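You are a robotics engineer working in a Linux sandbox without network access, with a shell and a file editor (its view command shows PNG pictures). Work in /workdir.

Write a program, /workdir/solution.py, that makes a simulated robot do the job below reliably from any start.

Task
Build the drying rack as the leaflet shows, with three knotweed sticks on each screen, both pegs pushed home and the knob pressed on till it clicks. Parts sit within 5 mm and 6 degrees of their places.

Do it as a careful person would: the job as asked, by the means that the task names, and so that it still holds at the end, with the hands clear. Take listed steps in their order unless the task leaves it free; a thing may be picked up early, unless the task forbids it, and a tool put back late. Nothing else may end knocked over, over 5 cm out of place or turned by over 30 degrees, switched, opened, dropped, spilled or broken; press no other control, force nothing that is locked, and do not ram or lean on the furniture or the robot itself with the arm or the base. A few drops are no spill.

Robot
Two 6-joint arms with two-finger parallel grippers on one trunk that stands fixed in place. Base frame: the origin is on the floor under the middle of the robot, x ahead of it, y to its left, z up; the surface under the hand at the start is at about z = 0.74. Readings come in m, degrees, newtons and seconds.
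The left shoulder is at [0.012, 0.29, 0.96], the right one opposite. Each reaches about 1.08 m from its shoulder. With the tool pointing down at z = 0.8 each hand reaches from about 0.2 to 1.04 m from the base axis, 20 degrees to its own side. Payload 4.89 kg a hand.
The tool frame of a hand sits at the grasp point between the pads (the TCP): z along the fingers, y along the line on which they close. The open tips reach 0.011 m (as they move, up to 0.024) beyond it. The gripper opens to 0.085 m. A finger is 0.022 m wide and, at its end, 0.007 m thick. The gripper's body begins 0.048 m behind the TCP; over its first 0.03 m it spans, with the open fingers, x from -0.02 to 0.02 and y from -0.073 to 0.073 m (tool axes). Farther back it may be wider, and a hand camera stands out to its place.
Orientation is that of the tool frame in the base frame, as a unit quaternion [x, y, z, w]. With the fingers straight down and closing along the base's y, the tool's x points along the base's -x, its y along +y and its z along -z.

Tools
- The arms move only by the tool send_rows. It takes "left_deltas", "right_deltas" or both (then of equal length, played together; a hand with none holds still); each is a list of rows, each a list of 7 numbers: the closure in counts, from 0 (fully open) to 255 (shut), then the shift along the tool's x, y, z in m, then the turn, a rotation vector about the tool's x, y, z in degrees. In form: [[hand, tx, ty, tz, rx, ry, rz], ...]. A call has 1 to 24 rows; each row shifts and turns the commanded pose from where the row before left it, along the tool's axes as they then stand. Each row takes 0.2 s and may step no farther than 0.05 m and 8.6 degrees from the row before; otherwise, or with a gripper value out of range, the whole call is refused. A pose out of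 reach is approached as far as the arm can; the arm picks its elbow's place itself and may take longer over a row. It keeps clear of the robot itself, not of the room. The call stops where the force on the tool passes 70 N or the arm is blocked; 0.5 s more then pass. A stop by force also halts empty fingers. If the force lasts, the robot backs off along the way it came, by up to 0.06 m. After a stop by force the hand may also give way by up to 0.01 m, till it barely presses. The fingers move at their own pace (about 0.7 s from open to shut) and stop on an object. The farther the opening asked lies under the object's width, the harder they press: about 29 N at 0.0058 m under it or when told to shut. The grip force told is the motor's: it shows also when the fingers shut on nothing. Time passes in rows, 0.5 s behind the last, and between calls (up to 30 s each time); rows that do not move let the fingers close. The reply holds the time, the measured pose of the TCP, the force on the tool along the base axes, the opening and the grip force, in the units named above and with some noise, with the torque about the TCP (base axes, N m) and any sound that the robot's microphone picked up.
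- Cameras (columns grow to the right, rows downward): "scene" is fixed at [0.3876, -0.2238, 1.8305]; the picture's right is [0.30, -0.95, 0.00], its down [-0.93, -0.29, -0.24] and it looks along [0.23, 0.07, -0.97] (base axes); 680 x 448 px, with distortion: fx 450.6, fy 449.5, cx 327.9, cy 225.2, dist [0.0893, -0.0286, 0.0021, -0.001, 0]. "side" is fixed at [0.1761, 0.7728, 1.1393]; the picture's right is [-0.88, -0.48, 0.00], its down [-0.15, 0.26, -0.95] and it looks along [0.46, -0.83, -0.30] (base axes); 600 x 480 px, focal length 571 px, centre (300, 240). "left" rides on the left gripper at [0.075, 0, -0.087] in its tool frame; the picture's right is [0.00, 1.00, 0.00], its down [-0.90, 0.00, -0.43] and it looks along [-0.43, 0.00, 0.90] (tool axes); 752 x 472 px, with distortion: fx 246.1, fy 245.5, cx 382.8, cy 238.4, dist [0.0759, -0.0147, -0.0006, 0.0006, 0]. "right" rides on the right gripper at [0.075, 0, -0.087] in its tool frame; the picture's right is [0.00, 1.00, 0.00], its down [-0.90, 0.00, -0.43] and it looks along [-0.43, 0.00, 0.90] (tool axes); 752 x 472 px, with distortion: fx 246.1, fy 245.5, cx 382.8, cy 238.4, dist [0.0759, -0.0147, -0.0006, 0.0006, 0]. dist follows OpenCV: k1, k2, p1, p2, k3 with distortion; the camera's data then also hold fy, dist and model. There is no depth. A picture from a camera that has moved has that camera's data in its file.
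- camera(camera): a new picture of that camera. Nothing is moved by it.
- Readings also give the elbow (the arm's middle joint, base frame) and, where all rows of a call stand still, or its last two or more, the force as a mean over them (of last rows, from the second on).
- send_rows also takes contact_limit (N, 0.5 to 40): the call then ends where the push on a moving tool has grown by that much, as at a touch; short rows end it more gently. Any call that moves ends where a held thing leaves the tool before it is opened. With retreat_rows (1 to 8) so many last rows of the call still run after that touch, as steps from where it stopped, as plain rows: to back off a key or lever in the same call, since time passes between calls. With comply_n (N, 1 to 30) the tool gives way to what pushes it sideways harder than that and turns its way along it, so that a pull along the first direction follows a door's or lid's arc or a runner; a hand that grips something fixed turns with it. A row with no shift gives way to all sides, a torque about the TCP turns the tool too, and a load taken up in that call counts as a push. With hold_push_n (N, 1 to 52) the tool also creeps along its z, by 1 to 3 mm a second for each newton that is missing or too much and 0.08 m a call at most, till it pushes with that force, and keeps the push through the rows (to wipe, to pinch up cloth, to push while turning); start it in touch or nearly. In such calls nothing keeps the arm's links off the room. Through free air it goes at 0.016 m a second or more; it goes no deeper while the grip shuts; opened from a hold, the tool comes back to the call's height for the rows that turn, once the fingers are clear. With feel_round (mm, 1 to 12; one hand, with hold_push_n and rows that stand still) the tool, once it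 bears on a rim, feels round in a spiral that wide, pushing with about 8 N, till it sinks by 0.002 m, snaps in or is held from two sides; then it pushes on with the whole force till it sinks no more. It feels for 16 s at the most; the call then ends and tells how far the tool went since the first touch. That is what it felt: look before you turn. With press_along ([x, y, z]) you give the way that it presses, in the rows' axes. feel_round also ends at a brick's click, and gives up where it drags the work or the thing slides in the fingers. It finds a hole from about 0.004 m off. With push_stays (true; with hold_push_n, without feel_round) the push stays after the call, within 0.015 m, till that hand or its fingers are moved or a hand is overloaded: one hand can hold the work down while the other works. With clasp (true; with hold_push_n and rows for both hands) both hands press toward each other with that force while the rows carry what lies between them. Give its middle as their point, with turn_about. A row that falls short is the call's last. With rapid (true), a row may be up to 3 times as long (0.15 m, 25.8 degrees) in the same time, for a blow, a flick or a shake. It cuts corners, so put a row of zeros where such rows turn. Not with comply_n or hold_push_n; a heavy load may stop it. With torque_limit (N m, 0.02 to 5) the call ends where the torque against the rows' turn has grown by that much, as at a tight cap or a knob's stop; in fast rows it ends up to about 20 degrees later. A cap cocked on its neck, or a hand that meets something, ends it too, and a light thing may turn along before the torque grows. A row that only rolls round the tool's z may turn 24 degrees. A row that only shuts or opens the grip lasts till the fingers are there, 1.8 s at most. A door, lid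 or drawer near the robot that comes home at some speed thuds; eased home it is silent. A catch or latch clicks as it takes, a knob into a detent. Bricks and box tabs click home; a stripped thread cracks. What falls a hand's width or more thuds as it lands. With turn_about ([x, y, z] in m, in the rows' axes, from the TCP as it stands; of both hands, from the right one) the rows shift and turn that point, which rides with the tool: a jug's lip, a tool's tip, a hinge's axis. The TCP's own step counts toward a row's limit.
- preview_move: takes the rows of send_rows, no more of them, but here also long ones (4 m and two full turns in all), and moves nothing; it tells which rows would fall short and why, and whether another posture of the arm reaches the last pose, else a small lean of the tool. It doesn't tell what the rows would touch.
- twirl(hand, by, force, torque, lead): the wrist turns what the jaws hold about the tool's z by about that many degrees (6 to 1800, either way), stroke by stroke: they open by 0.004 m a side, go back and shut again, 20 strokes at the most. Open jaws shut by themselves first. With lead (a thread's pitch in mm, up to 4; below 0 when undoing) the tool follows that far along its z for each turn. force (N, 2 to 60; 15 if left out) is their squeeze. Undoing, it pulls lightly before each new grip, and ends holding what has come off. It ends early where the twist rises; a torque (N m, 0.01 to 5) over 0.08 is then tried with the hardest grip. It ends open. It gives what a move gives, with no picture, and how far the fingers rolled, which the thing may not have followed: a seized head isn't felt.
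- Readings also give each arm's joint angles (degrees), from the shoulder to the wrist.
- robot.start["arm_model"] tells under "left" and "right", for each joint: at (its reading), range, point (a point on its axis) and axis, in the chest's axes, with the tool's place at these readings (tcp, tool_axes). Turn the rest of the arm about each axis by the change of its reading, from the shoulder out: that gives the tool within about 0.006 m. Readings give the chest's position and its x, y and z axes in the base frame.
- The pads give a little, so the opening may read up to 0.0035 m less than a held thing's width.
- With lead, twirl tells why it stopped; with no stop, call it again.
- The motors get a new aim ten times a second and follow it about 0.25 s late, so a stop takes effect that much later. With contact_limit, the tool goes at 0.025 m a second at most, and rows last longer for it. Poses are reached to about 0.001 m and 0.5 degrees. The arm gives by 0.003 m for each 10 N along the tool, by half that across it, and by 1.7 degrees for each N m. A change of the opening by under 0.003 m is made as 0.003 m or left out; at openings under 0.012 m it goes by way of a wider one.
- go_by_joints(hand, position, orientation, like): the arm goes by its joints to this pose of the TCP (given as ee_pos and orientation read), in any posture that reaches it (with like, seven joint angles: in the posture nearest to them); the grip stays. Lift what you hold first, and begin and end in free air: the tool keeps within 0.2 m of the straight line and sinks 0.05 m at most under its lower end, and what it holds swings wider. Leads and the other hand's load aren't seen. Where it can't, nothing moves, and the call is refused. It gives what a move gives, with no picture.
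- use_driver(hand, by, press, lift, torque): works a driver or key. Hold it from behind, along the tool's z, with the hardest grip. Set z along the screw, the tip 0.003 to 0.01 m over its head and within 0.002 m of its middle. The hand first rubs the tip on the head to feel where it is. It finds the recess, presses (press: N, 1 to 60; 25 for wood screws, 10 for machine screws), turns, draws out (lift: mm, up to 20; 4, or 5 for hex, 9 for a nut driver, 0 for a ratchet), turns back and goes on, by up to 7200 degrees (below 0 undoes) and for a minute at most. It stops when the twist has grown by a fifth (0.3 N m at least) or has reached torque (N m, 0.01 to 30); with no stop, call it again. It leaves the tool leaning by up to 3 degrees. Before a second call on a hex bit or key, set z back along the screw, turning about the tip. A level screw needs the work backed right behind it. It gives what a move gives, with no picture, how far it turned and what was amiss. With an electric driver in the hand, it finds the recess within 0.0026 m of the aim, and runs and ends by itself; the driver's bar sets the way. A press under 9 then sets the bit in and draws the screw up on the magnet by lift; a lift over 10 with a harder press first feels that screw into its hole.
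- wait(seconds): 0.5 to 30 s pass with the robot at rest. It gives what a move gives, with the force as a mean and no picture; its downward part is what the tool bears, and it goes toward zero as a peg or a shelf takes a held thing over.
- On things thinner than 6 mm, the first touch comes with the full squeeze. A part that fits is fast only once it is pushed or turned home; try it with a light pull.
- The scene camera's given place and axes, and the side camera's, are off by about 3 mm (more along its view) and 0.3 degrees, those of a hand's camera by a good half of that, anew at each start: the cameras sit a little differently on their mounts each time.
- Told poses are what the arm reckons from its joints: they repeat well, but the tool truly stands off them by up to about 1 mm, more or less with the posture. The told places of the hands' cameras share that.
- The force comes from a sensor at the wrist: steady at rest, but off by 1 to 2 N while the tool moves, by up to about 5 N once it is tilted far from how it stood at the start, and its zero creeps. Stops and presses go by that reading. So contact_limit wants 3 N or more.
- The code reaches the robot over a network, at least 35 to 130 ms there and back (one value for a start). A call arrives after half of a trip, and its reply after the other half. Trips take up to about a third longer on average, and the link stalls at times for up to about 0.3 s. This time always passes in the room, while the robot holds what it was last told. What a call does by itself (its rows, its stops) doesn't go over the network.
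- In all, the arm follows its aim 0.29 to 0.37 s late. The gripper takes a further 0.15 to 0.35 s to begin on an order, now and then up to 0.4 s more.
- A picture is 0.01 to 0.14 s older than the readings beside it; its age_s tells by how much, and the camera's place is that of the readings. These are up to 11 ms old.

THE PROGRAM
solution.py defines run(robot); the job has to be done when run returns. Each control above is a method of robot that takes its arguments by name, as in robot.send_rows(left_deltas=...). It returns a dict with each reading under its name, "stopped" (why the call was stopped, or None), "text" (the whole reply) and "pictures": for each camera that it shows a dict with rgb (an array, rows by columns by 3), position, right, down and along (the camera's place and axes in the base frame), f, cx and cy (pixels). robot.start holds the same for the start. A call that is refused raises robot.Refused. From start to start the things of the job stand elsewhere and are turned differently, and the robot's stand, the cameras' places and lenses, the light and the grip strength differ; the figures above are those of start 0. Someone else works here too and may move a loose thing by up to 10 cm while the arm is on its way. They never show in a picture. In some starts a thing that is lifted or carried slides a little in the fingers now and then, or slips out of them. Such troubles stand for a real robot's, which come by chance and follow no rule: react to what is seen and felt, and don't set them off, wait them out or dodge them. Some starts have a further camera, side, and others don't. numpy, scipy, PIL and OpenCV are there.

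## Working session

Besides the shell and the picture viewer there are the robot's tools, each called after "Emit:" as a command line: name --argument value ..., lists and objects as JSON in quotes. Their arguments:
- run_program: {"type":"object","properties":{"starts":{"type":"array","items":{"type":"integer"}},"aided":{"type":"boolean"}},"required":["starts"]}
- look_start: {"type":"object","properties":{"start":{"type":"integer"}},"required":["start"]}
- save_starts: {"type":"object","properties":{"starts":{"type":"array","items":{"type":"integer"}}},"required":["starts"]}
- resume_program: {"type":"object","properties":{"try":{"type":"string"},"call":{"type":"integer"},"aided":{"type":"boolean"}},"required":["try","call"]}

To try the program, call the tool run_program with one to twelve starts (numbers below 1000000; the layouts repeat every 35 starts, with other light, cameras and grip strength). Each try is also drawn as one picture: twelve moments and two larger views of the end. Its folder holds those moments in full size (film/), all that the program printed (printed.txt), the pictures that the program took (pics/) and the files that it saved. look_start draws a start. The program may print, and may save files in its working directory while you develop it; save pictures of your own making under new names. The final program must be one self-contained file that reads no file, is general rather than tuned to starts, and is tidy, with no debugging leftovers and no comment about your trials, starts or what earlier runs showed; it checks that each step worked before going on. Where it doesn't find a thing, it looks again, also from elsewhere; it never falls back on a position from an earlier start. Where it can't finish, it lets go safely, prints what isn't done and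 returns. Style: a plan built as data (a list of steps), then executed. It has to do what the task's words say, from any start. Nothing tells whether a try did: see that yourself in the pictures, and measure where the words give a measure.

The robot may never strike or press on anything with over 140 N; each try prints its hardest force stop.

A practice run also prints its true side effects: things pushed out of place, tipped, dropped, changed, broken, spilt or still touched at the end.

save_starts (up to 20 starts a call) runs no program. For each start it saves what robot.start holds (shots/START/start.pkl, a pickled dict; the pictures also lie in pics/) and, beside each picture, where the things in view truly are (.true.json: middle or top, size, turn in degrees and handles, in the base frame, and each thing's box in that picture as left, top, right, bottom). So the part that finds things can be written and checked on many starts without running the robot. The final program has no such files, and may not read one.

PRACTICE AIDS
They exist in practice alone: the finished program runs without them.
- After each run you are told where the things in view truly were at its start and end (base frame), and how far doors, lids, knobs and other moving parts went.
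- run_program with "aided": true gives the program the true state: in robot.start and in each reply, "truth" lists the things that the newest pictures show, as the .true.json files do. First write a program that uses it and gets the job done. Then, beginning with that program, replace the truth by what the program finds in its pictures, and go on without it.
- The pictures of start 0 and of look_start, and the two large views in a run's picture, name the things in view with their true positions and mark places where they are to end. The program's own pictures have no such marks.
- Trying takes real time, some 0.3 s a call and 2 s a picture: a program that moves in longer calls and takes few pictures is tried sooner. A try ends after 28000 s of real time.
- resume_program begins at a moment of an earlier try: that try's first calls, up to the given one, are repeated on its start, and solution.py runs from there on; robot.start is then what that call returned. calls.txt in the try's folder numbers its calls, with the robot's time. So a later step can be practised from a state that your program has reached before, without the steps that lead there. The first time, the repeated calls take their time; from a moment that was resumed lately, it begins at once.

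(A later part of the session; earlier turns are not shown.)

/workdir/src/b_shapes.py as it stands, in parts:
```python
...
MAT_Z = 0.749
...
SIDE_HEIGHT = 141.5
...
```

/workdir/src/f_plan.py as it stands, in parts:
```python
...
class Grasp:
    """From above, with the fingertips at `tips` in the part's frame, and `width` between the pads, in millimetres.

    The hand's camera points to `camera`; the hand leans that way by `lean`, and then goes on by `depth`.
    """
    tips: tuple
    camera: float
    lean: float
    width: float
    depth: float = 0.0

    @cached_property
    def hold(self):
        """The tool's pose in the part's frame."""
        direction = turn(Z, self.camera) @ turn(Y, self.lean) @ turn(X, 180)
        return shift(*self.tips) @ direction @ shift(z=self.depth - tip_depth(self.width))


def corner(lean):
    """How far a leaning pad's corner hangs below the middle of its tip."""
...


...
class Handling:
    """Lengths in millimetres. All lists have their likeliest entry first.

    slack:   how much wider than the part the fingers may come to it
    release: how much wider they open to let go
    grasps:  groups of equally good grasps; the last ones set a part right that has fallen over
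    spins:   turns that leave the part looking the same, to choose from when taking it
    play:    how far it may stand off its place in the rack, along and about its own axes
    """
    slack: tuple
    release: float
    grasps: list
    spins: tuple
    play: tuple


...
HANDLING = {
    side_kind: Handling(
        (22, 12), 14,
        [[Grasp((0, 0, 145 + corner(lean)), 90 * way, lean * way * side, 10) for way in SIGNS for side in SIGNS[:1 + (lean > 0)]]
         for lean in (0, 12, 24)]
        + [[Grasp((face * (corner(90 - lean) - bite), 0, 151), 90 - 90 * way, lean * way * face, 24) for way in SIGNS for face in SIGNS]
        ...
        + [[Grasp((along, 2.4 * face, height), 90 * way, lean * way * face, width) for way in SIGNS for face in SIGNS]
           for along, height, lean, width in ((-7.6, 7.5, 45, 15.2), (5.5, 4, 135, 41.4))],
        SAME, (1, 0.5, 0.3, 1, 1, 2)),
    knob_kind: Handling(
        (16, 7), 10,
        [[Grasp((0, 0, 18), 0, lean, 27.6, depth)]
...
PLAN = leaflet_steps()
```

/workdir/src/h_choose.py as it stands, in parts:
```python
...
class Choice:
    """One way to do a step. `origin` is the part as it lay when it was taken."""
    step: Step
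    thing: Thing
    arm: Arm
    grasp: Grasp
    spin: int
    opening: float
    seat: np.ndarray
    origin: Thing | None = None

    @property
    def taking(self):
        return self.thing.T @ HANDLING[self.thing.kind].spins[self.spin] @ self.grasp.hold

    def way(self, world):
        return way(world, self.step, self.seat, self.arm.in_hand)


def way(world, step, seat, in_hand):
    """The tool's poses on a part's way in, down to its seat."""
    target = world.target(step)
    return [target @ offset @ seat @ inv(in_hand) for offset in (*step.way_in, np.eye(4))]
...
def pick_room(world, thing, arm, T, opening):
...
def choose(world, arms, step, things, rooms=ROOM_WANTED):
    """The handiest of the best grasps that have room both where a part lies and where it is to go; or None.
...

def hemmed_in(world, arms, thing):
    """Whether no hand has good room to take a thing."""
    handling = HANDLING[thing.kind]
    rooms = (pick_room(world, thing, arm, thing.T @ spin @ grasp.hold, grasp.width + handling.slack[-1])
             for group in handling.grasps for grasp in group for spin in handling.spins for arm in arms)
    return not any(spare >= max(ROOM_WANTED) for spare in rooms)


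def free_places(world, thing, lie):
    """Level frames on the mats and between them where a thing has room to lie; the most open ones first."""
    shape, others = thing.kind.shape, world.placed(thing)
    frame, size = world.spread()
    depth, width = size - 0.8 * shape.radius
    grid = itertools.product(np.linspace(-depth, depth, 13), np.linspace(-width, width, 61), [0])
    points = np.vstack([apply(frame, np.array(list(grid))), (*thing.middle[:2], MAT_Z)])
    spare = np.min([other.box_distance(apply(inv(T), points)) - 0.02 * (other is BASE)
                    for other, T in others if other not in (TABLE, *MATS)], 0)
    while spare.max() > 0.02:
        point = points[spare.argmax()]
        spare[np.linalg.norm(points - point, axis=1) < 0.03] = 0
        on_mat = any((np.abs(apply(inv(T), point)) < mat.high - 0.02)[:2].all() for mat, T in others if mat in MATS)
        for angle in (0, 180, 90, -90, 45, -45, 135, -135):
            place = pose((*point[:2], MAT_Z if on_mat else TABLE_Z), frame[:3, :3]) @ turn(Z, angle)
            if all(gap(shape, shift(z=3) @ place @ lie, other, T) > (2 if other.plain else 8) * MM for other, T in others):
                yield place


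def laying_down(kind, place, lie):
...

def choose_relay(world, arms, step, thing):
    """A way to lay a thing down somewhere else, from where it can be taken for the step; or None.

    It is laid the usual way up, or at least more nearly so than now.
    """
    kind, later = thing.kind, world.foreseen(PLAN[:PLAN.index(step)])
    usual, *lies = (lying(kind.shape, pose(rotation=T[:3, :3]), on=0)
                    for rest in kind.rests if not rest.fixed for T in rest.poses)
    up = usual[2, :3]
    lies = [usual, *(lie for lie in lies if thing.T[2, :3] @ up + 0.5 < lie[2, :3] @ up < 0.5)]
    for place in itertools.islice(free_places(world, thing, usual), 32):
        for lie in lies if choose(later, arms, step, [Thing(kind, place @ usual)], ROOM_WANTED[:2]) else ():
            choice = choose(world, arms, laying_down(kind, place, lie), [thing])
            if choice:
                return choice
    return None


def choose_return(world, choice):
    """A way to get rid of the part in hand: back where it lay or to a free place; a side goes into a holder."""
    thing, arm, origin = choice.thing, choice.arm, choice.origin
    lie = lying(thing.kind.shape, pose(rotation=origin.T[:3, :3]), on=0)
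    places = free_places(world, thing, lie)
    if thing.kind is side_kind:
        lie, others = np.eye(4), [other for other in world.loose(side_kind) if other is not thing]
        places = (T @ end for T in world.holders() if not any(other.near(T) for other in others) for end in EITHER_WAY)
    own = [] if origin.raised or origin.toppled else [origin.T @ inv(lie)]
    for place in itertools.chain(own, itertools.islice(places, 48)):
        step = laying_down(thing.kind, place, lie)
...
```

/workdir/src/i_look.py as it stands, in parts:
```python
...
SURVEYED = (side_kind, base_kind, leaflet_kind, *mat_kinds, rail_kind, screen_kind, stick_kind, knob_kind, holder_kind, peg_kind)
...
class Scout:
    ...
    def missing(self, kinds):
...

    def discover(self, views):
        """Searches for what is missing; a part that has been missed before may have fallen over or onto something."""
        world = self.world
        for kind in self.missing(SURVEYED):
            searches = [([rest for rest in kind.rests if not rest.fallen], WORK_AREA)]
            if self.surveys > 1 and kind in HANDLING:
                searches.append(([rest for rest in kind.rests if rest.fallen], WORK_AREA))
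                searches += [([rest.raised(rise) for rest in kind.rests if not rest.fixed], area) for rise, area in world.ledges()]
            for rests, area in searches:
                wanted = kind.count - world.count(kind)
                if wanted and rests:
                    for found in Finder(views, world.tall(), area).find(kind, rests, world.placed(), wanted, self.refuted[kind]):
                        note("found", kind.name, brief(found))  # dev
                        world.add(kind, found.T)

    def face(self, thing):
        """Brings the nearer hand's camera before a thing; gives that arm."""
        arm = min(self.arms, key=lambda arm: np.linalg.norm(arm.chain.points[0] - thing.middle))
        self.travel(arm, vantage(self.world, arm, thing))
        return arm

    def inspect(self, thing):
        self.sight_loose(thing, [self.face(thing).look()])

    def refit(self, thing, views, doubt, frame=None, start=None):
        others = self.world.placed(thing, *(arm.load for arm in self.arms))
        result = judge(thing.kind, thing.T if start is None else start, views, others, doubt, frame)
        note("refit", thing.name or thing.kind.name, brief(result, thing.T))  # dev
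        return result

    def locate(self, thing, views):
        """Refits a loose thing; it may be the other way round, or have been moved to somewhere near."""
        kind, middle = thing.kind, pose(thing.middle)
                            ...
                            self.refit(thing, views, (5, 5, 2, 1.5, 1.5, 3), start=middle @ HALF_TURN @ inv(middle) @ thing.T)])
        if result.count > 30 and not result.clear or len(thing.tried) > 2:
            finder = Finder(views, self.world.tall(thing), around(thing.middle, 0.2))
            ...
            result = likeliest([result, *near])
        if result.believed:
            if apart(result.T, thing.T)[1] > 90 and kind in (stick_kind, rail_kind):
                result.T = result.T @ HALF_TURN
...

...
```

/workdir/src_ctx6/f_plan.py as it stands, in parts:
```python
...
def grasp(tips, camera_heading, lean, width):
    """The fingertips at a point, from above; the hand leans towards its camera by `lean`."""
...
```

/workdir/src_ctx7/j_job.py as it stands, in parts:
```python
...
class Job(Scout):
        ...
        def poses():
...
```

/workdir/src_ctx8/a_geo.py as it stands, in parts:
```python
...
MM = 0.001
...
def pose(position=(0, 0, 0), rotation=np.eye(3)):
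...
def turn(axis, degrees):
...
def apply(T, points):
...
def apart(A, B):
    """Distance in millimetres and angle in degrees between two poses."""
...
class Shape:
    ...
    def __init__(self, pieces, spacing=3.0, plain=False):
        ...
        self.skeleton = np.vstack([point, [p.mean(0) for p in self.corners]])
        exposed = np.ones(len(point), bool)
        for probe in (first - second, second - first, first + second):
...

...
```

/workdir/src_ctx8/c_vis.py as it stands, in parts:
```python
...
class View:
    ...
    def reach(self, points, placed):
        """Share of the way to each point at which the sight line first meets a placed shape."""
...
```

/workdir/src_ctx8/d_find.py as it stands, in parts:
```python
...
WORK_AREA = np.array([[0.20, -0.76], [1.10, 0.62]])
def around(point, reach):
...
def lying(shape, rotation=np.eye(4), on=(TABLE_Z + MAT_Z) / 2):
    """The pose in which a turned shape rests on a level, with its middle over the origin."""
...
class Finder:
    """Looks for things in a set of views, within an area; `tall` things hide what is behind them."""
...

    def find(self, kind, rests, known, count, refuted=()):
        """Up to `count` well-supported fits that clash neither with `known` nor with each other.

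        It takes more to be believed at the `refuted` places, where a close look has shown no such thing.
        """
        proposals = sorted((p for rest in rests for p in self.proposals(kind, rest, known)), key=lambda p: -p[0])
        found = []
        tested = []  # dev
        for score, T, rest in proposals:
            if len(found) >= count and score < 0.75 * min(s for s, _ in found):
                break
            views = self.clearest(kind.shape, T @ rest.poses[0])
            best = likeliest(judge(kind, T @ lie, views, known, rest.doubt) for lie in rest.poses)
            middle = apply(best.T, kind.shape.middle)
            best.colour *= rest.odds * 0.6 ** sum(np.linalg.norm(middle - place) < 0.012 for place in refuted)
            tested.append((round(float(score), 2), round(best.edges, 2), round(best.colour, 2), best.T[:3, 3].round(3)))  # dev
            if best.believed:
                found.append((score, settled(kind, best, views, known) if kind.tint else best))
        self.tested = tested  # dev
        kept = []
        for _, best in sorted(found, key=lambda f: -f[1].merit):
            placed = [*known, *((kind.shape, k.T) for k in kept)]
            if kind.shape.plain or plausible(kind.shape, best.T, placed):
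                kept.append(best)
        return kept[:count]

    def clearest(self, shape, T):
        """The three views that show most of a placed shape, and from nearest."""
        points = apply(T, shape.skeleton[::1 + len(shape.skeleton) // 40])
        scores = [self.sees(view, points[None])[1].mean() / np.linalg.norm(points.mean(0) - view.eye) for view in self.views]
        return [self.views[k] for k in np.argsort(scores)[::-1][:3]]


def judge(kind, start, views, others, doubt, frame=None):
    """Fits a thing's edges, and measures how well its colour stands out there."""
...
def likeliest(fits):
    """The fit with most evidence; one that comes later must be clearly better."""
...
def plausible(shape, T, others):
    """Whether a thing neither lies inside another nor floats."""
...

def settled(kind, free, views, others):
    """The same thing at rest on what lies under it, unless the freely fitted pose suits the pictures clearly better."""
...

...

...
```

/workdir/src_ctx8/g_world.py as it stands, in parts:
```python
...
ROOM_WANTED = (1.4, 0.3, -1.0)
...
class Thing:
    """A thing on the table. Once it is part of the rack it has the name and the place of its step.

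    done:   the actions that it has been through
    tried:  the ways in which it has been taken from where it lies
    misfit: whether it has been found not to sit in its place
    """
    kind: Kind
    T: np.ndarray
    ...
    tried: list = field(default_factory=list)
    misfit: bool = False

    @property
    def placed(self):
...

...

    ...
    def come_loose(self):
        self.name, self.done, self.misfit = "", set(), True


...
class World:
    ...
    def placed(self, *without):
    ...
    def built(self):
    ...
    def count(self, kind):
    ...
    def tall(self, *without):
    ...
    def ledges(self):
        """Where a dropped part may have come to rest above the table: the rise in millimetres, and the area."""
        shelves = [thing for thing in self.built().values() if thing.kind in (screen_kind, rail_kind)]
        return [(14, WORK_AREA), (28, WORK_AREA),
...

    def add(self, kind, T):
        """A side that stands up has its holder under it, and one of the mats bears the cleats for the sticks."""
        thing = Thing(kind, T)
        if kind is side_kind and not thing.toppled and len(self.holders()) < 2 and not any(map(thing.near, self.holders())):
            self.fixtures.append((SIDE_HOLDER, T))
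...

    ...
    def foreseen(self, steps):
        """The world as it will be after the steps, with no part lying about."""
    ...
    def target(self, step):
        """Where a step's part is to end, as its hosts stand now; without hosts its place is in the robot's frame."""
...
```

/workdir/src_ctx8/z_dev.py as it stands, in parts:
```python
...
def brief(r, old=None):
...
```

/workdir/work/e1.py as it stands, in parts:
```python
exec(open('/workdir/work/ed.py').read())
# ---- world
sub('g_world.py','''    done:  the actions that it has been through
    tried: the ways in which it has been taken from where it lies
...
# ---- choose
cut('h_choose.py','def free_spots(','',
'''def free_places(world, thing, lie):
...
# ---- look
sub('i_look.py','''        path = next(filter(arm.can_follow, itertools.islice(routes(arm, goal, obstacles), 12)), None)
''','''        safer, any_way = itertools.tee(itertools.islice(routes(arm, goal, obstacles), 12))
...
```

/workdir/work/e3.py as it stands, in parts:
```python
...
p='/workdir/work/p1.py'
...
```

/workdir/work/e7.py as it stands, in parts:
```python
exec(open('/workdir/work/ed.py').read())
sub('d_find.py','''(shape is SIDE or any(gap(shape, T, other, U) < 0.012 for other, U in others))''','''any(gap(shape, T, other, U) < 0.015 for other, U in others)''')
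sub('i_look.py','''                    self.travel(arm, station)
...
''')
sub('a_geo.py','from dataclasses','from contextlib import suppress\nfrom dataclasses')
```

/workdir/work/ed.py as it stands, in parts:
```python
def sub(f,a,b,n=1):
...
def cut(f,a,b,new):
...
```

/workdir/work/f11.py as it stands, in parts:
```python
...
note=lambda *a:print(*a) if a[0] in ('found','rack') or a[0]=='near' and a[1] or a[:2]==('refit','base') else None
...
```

```bash
cd /workdir; cat > /tmp/e2.py <<'E'
exec(open('/workdir/work/ed.py').read())
cut('d_find.py', '''    def find(self, kind''', '''    def clearest''', '''    def find(self, kind, rests, known, count, refuted=()):
        """Up to `count` well-supported fits that clash neither with `known` nor with each other.

        It takes more to be believed at the `refuted` places, where a close look has shown no such thing,
        and in front of a known thing of the same kind, which shows the same colour.
        """
        proposals = sorted((p for rest in rests for p in self.proposals(kind, rest, known)), key=lambda p: -p[0])
        shape, found = kind.shape, []
        alike = [(other, T) for other, T in known if other is shape]
        tested = []  # dev
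        for score, T, rest in proposals:
            if len(found) >= count and score < 0.75 * min(s for s, _ in found):
                break
            views = self.clearest(shape, T @ rest.poses[0])
            best = likeliest(judge(kind, T @ lie, views, known, rest.doubt) for lie in rest.poses)
            backed = np.mean([np.isfinite(view.reach(apply(best.T, shape.sketch), alike)) for view in views])
            refusals = sum(np.linalg.norm(apply(best.T, shape.middle) - place) < shape.radius / 2 for place in refuted)
            best.colour *= rest.odds * (1 - backed ** 2) * 0.6 ** refusals
            tested.append((round(float(score), 2), round(best.edges, 2), round(best.colour, 2), best.T[:3, 3].round(3)))  # dev
            if best.believed:
                found.append((score, settled(kind, best, views, known) if kind.tint else best))
        self.tested = tested  # dev
        return distinct(shape, [best for _, best in found], known)[:count]

''')
sub('d_find.py', '''        points = apply(T, shape.skeleton[::1 + len(shape.skeleton) // 40])
''', '''        points = apply(T, shape.sketch)
''')
sub('a_geo.py', '''        exposed = np.ones(len(point), bool)''', '''        self.sketch = self.skeleton[::1 + len(self.skeleton) // 40]
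        exposed = np.ones(len(point), bool)''')
sub('d_find.py', '''def settled(kind''', '''def distinct(shape, fits, known):
    """Those of the fits that can be true together, best first."""
    kept = []
    for best in sorted(fits, key=lambda result: -result.merit):
        if shape.plain or plausible(shape, best.T, [*known, *((shape, other.T) for other in kept)]):
            kept.append(best)
    return kept


def settled(kind''')
cut('i_look.py', '''    def discover(self''', '''    def face(self''', '''    def discover(self, views):
        """Searches for what is missing; after the first survey also where a dropped part may have got to."""
        world = self.world
        for kind in self.missing(SURVEYED):
            wanted, strayed = kind.count - world.count(kind), self.surveys > 1 and kind in HANDLING
            found = self.search(views, kind, [rest for rest in kind.rests if not rest.fallen], WORK_AREA)
            if strayed and sum(result.clear for result in found) < wanted:
                found += self.search(views, kind, [rest for rest in kind.rests if rest.fallen], WORK_AREA)
                for rise, area in world.ledges():
                    found += self.search(views, kind, [rest.raised(rise) for rest in kind.rests if not rest.fixed], area)
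                found += self.search_places(views, kind)
            for result in distinct(kind.shape, found, world.placed())[:wanted]:
                note("found", kind.name, brief(result))  # dev
                world.add(Thing(kind, result.T, strayed=strayed))

    def search(self, views, kind, rests, area, *ignored):
        wanted = kind.count - self.world.count(kind) if not ignored else 1
        finder = Finder(views, self.world.tall(*ignored), area)
        return finder.find(kind, rests, self.world.placed(*ignored), wanted, self.refuted[kind])

    def search_places(self, views, kind):
        """Clear sightings of parts in places of the rack that were taken to be empty."""
        world, finder = self.world, Finder(views, self.world.tall())
        for step in PLAN:
            if step.kind is kind and step.name not in world.built() and set(step.hosts) <= set(world.built()):
                T = world.target(step)
                result = judge(kind, T, finder.clearest(kind.shape, T), world.placed(), 0.4 * np.array(step.leeway), T)
                note("in place?", step.name, brief(result, T))  # dev
                if result.clear:
                    yield result

''')
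cut('i_look.py', '''        if result.count > 30 and not result.clear or''', '''        if result.believed:
            if apart(result.T''', '''        if result.count > 30 and not result.clear or thing.strayed or len(thing.tried) > 1:
            rests = [rest.raised(thing.rise) if thing.raised else rest for rest in kind.rests if rest.fallen == thing.toppled]
            near = self.search(views, kind, rests, around(thing.middle, 0.2), thing)
            note("near", [brief(found) for found in near])  # dev
            result = likeliest([result, *near])
''')
sub('g_world.py', '''    done:   the actions that it has been through
    tried:  the ways in which it has been taken from where it lies
    misfit: whether it has been found not to sit in its place
''', '''    done:    the actions that it has been through
    tried:   the ways in which it has been taken from where it lies
    misfit:  whether it has been found not to sit in its place
    strayed: whether it has been lost from sight, so that it may lie in any way
''')
sub('g_world.py', '''    misfit: bool = False
''', '''    misfit: bool = False
    strayed: bool = False
''')
cut('g_world.py', '''    @property
    def raised''', '''    @property
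    def toppled''', '''    @property
    def rise(self):
        """How many millimetres its lowest point is above the mats."""
        return (apply(self.T, self.kind.shape.skeleton)[:, 2].min() - MAT_Z) / MM

    @property
    def raised(self):
        """Whether it lies in the rack or on top of another thing."""
        return self.rise > 4

''')
sub('g_world.py', '''self.name, self.done, self.misfit = "", set(), True''', '''self.name, self.done, self.misfit, self.strayed = "", set(), True, True''')
cut('g_world.py', '''        shelves = [thing''', '''    def add(self''', '''        tops = {side_kind: SIDE_HEIGHT, screen_kind: 6, rail_kind: 12}
        rises = {28 + thing.place[2, 3] / MM + tops[thing.kind] for thing in self.built().values() if thing.kind in tops}
        return [(14, WORK_AREA), (28, WORK_AREA), *((rise, around(self.built()["base"].middle, 0.16)) for rise in rises)]

''')
sub('g_world.py', '''    def add(self, kind, T):''', '''    def add(self, thing):''')
sub('g_world.py', '''        thing = Thing(kind, T)
        if kind is side_kind''', '''        kind, T = thing.kind, thing.T
        if kind is side_kind''')
# relay grasps
sub('f_plan.py', '''    The hand's camera points to `camera`; the hand leans that way by `lean`, and then goes on by `depth`.
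''', '''    The hand's camera points to `camera`; the hand leans that way by `lean`, and then goes on by `depth`.
    For a part that lies on its side, "above" is rolled about the part's x by `roll`.
''')
sub('f_plan.py', '''    depth: float = 0.0
''', '''    depth: float = 0.0
    roll: float = 0.0
''')
sub('f_plan.py', "direction = turn(Z, self.camera)", "direction = turn(X, self.roll) @ turn(Z, self.camera)")
sub('f_plan.py', '''           for along, height, lean, width in ((-7.6, 7.5, 45, 15.2), (5.5, 4, 135, 41.4))],''',
'''           for along, height, lean, width in ((-7.6, 7.5, 45, 15.2), (5.5, 4, 135, 41.4))]
        + [[Grasp((-7.6, 0, 5.5), 90 + 90 * way, lean * way * end, 13) for way in SIGNS for end in SIGNS] for lean in (42, 56)]
        + [[Grasp((-7.6, face * (4.5 - corner(lean)), 4.9), 90 + 90 * way, lean * way, 17.5, roll=90 * face)
            for way in SIGNS for face in SIGNS] for lean in (0, 20, -20, 38, -38)],''')
sub('f_plan.py', "the last ones set a part right that has fallen over", "the last ones are for a part that has fallen over or into a corner")
cut('h_choose.py', '''def hemmed_in''', '''def free_places''', '''def hemmed_in(world, arms, thing, wanted=max(ROOM_WANTED)):
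    """Whether no hand has the wanted room to take a thing."""
    handling = HANDLING[thing.kind]
    rooms = (pick_room(world, thing, arm, thing.T @ spin @ grasp.hold, grasp.width + handling.slack[-1])
             for group in handling.grasps for grasp in group for spin in handling.spins for arm in arms)
    return not any(spare >= wanted for spare in rooms)


''')
cut('h_choose.py', '''def choose_relay''', '''def choose_return''', '''def choose_relay(world, arms, step, thing):
    """A way to lay a thing down somewhere else, from where it can be taken for the step; or None.

    It is laid the usual way up, else more nearly so than now, else as it lies now.
    """
    if hemmed_in(world, arms, thing, min(ROOM_WANTED)):
        return None
    kind, later = thing.kind, world.foreseen(PLAN[:PLAN.index(step)])
    usual, *lies = (lying(kind.shape, pose(rotation=T[:3, :3]), on=0)
                    for rest in kind.rests if not rest.fixed for T in rest.poses)
    up, now = usual[2, :3], thing.T[2, :3]
    lies = [usual, *(lie for lie in lies if lie[2, :3] @ up < 0.5 and (lie[2, :3] @ up > now @ up + 0.5 or lie[2, :3] @ now > 0.8))]
    lies.sort(key=lambda lie: -round(lie[2, :3] @ up))
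    places = (place for place in itertools.islice(free_places(world, thing, usual), 32)
              if choose(later, arms, step, [Thing(kind, place @ usual)], ROOM_WANTED[:2]))
    choices = (choose(world, arms, laying_down(kind, place, lie), [thing])
               for lie, good in zip(lies, itertools.tee(places, len(lies))) for place in good)
    return next(filter(None, choices), None)


''')
E
python /tmp/e2.py; grep -n "\.add(" src/*.py work/*.py | grep -v done | cut -c1-150; cat work/f11.py
```

```text
src/i_look.py:67:                station = pose(np.add((x, y, 1.08), offset)) @ turn(Z, swing) @ DOWN
src/i_look.py:109:                world.add(Thing(kind, result.T, strayed=strayed))
work/c1.py:11:        seen.add(m.group(2))
work/e6.py:23:                        world.add(kind, found.T)
# f11.py RUN first last : replay review+discover on the survey pictures in that call range
exec(open('/workdir/work/dev.py').read())
note=lambda *a:print(*a) if a[0] in ('found','rack') or a[0]=='near' and a[1] or a[:2]==('refit','base') else None
run,a,b=sys.argv[1],int(sys.argv[2]),int(sys.argv[3])
A=records(run); cs=[c for c in sorted(A) if a<=c<=b]
job=Job(FakeRobot(pickle.load(open(f'/workdir/runs/{run}/state_0.pkl','rb'))['start'])); set_state(job,A[cs[-1]]); job.surveys+=1
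V=[rview(A[c]) for c in cs]; print(cs,'missing',[k.name for k in job.missing(SURVEYED)])
t=time.process_time(); job.review(V); print('review %.0f'%(time.process_time()-t),[k.name for k in job.missing(SURVEYED)])
t=time.process_time(); job.discover(V); print('discover %.0f'%(time.process_time()-t),[k.name for k in job.missing(SURVEYED)])
```

```bash
cd /workdir; for s in 211 212; do grep -E "STEP|DROP|SETB|found" runs/029_start$s/log.txt | tail -42 | head -14 | cut -c1-130; done; sed -i "s/a\[0\] in ('found','rack')/a[0] in ('found','rack','in place?')/" work/f11.py
```

```text
[96] STEP fit the bottom screen cpu 69 real 362
[116] STEP fit the front stick of the bottom screen cpu 73 real 407
[135] STEP fit the middle stick of the bottom screen cpu 80 real 461
[153] STEP fit the back stick of the bottom screen cpu 87 real 516
[172] STEP fit the middle screen cpu 92 real 570
[194] STEP fit the front stick of the middle screen cpu 100 real 637
[214] STEP fit the middle stick of the middle screen cpu 107 real 687
[232] STEP fit the back stick of the middle screen cpu 118 real 752
[250] STEP fit the top screen cpu 122 real 805
[272] STEP fit the front stick of the top screen cpu 126 real 865
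[293] STEP fit the middle stick of the top screen cpu 131 real 916
[313] STEP fit the back stick of the top screen cpu 148 real 1002
[332] STEP fit the rail cpu 153 real 1045
[343] DROP fit the rail travel 0.94 [676.0, -144.0, 998.0] 
[26] found stick e0.62 c0.88 n344 at [703.4, -302.6, 756.9] h90.0
[26] found stick e0.60 c0.90 n338 at [579.2, -302.5, 756.6] h90.2
[26] found stick e0.61 c0.88 n343 at [672.1, -302.9, 757.1] h90.0
[26] found stick e0.60 c0.89 n341 at [734.2, -302.3, 756.9] h89.9
[26] found stick e0.59 c0.84 n360 at [504.6, -222.0, 748.6] h-0.8
[26] found stick e0.55 c0.81 n338 at [519.1, -302.6, 756.9] h89.8
[26] found knob e0.62 c0.65 n351 at [505.9, 205.0, 765.8] h-77.9
[26] found knob holder e0.41 c0.76 n342 at [532.6, 233.8, 749.5] h-1.9
[26] found peg e0.49 c0.81 n479 at [506.0, 298.7, 753.3] h-89.3
[26] found peg e0.50 c0.78 n469 at [583.6, 251.0, 752.8] h-77.1
[29] STEP fit the first side cpu 54 real 236
[52] STEP fit the second side cpu 56 real 291
[71] STEP fit the bottom screen cpu 58 real 324
[91] STEP fit the front stick of the bottom screen cpu 63 real 377
```

```bash
cd /workdir; for s in 211 212; do awk '/\] DROP /{f=1} f' runs/029_start$s/log.txt | grep -E "STEP|DROP|SETB|found" | head -22 | cut -c1-130; done
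```

```text
[62] DROP fit the second side near 0.61 [608.0, -152.0, 979.0] 
[63] SETBACK fit the second side the side has slipped out of the fingers
[64] STEP fit the second side cpu 50 real 276
[93] found side e0.47 c0.90 n1009 at [607.7, -150.7, 774.1] h7.1
[96] STEP fit the bottom screen cpu 69 real 362
[116] STEP fit the front stick of the bottom screen cpu 73 real 407
[135] STEP fit the middle stick of the bottom screen cpu 80 real 461
[153] STEP fit the back stick of the bottom screen cpu 87 real 516
[172] STEP fit the middle screen cpu 92 real 570
[194] STEP fit the front stick of the middle screen cpu 100 real 637
[214] STEP fit the middle stick of the middle screen cpu 107 real 687
[232] STEP fit the back stick of the middle screen cpu 118 real 752
[250] STEP fit the top screen cpu 122 real 805
[272] STEP fit the front stick of the top screen cpu 126 real 865
[293] STEP fit the middle stick of the top screen cpu 131 real 916
[313] STEP fit the back stick of the top screen cpu 148 real 1002
[332] STEP fit the rail cpu 153 real 1045
[343] DROP fit the rail travel 0.94 [676.0, -144.0, 998.0] 
[344] SETBACK fit the rail the rail has slipped out of the fingers
[344] STEP fit the rail cpu 154 real 1071
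[375] found rail e0.39 c0.80 n288 at [670.9, 585.5, 740.0] h-0.1
[381] SETBACK fit the rail the rail is not where it was
[123] DROP fit the middle stick of the bottom screen near 0.67 [634.0, -102.0, 872.0] thud
[124] SETBACK fit the middle stick of the bottom screen the stick has slipped out of the fingers
[125] STEP fit the middle stick of the bottom screen cpu 86 real 501
[155] found stick e0.50 c0.54 n240 at [624.9, -553.1, 763.0] h175.2
[197] SETBACK fit the middle stick of the bottom screen the stick does not go in
[198] STEP fit the middle stick of the bottom screen cpu 116 real 719
[237] found stick e0.52 c0.60 n327 at [504.0, -222.9, 763.1] h-1.4
[247] SETBACK fit the middle stick of the bottom screen the fingers have no room at the stick
[247] STEP fit the middle stick of the bottom screen cpu 140 real 856
[277] found stick e0.44 c0.53 n77 at [642.5, -89.5, 779.8] h86.8
[281] SETBACK fit the middle stick of the bottom screen the stick is not where it was
[281] STEP fit the middle stick of the bottom screen cpu 170 real 980
[311] found stick e0.50 c0.76 n311 at [500.6, -229.9, 759.4] h179.4
[347] SETBACK fit the middle stick of the bottom screen the stick does not go in
[348] STEP fit the middle stick of the bottom screen cpu 200 real 1185
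[393] SETBACK fit the middle stick of the bottom screen the fingers have no room at the stick
[393] STEP fit the middle stick of the bottom screen cpu 215 real 1287
[424] found stick e0.42 c0.61 n85 at [643.0, -87.3, 779.8] h86.6
[428] SETBACK fit the middle stick of the bottom screen the stick is not where it was
[428] STEP fit the middle stick of the bottom screen cpu 245 real 1394
[458] found stick e0.51 c0.76 n312 at [501.2, -230.1, 759.4] h-0.7
[494] SETBACK fit the middle stick of the bottom screen the stick does not go in
```

```bash
cd /workdir; (python work/f11.py 029_start211 345 375 2>&1 | tail -8; python work/f11.py 029_start230 502 559 2>&1 | tail -8) > /tmp/o1 & python work/f11.py 029_start212 126 155 2>&1 | tail -8; python work/f11.py 029_start222 435 463 2>&1 | tail -5; wait; cat /tmp/o1
```

```text
[131, 134, 137, 143, 146, 149, 152, 155] missing ['stick']
rack e0.49 c0.00 n1808 at [637.9, -85.8, 771.5] h-93.1 d[-0.7, 0.5, -0.5] r[0.1, 0.1, 0.1]
near ['e0.41 c0.78 n3228 at [552.2, 112.0, 749.5] h-90.6']
review 17 ['stick']
in place? middle stick of the bottom screen e0.52 c0.90 n215 at [637.7, -87.0, 799.1] h-93.1 d[-0.8, -1.2, 0.0] r[-0.1, -0.1, 0.1]
in place? back stick of the bottom screen e0.34 c0.00 n218 at [675.9, -89.6, 797.5] h-93.4 d[3.5, -1.9, -1.6] r[0.0, 0.1, -0.3]
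found stick e0.52 c0.90 n215 at [637.7, -87.0, 799.1] h-93.1
discover 21 []
[438, 441, 444, 451, 454, 457, 460, 463] missing ['peg']
rack e0.52 c0.00 n1827 at [815.1, -66.0, 771.9] h-86.1 d[-0.7, -0.1, -0.1] r[-0.0, 0.1, -0.1]
review 3 ['peg']
found peg e0.52 c0.85 n500 at [778.6, 87.0, 753.0] h-61.5
discover 5 []
review 38 ['rail', 'knob', 'peg']
in place? rail e0.07 c-0.03 n893 at [674.5, -145.0, 912.4] h-174.1 d[0.8, -1.0, -1.1] r[-1.8, 0.6, -0.6]
in place? first peg e0.06 c-0.03 n359 at [755.1, -134.1, 929.5] h-172.0 d[0.6, 0.6, 0.1] r[-1.8, 0.1, 1.4]
in place? first peg e0.08 c0.00 n311 at [745.7, -136.1, 929.4] h-174.6 d[1.1, -0.3, -0.0] r[0.6, -0.1, -1.2]
in place? second peg e0.04 c0.01 n335 at [596.1, -153.6, 929.4] h8.4 d[3.3, -0.2, -0.0] r[2.1, -0.2, 1.8]
in place? second peg e0.05 c0.06 n270 at [602.1, -152.5, 929.0] h7.1 d[-0.7, -0.2, -0.4] r[-0.0, 0.2, 0.5]
found peg e0.51 c0.59 n43 at [1058.8, -329.4, 753.6] h146.0
discover 98 ['rail', 'knob', 'peg']
[506, 509, 512, 519, 522, 525, 528, 531, 536, 539, 542, 547, 550, 553, 556, 559] missing ['knob']
rack e0.48 c0.00 n1521 at [673.9, -157.6, 771.1] h-99.6 d[-0.3, 0.4, -0.9] r[0.2, 0.2, -0.0]
review 2 ['knob']
in place? knob e0.45 c0.97 n275 at [674.4, -157.8, 925.5] h-97.4 d[0.5, -0.1, 0.0] r[1.0, -0.3, 2.2]
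in place? knob e0.45 c0.97 n277 at [674.4, -157.9, 925.6] h-99.2 d[0.5, -0.3, 0.1] r[0.6, -0.2, 0.4]
found knob e0.45 c0.97 n275 at [674.4, -157.8, 925.5] h-97.4
discover 68 []
```

```bash
cd /workdir && ls && wc -l src/*.py
```

```text
pics
runs
shots
solution.py
src
src_ctx6
src_ctx7
src_ctx8
start0
work
   207 src/a_geo.py
    94 src/b_shapes.py
   272 src/c_vis.py
   265 src/d_find.py
   162 src/e_arm.py
   159 src/f_plan.py
   228 src/g_world.py
   219 src/h_choose.py
   227 src/i_look.py
   315 src/j_job.py
   164 src/z_dev.py
  2312 total
```

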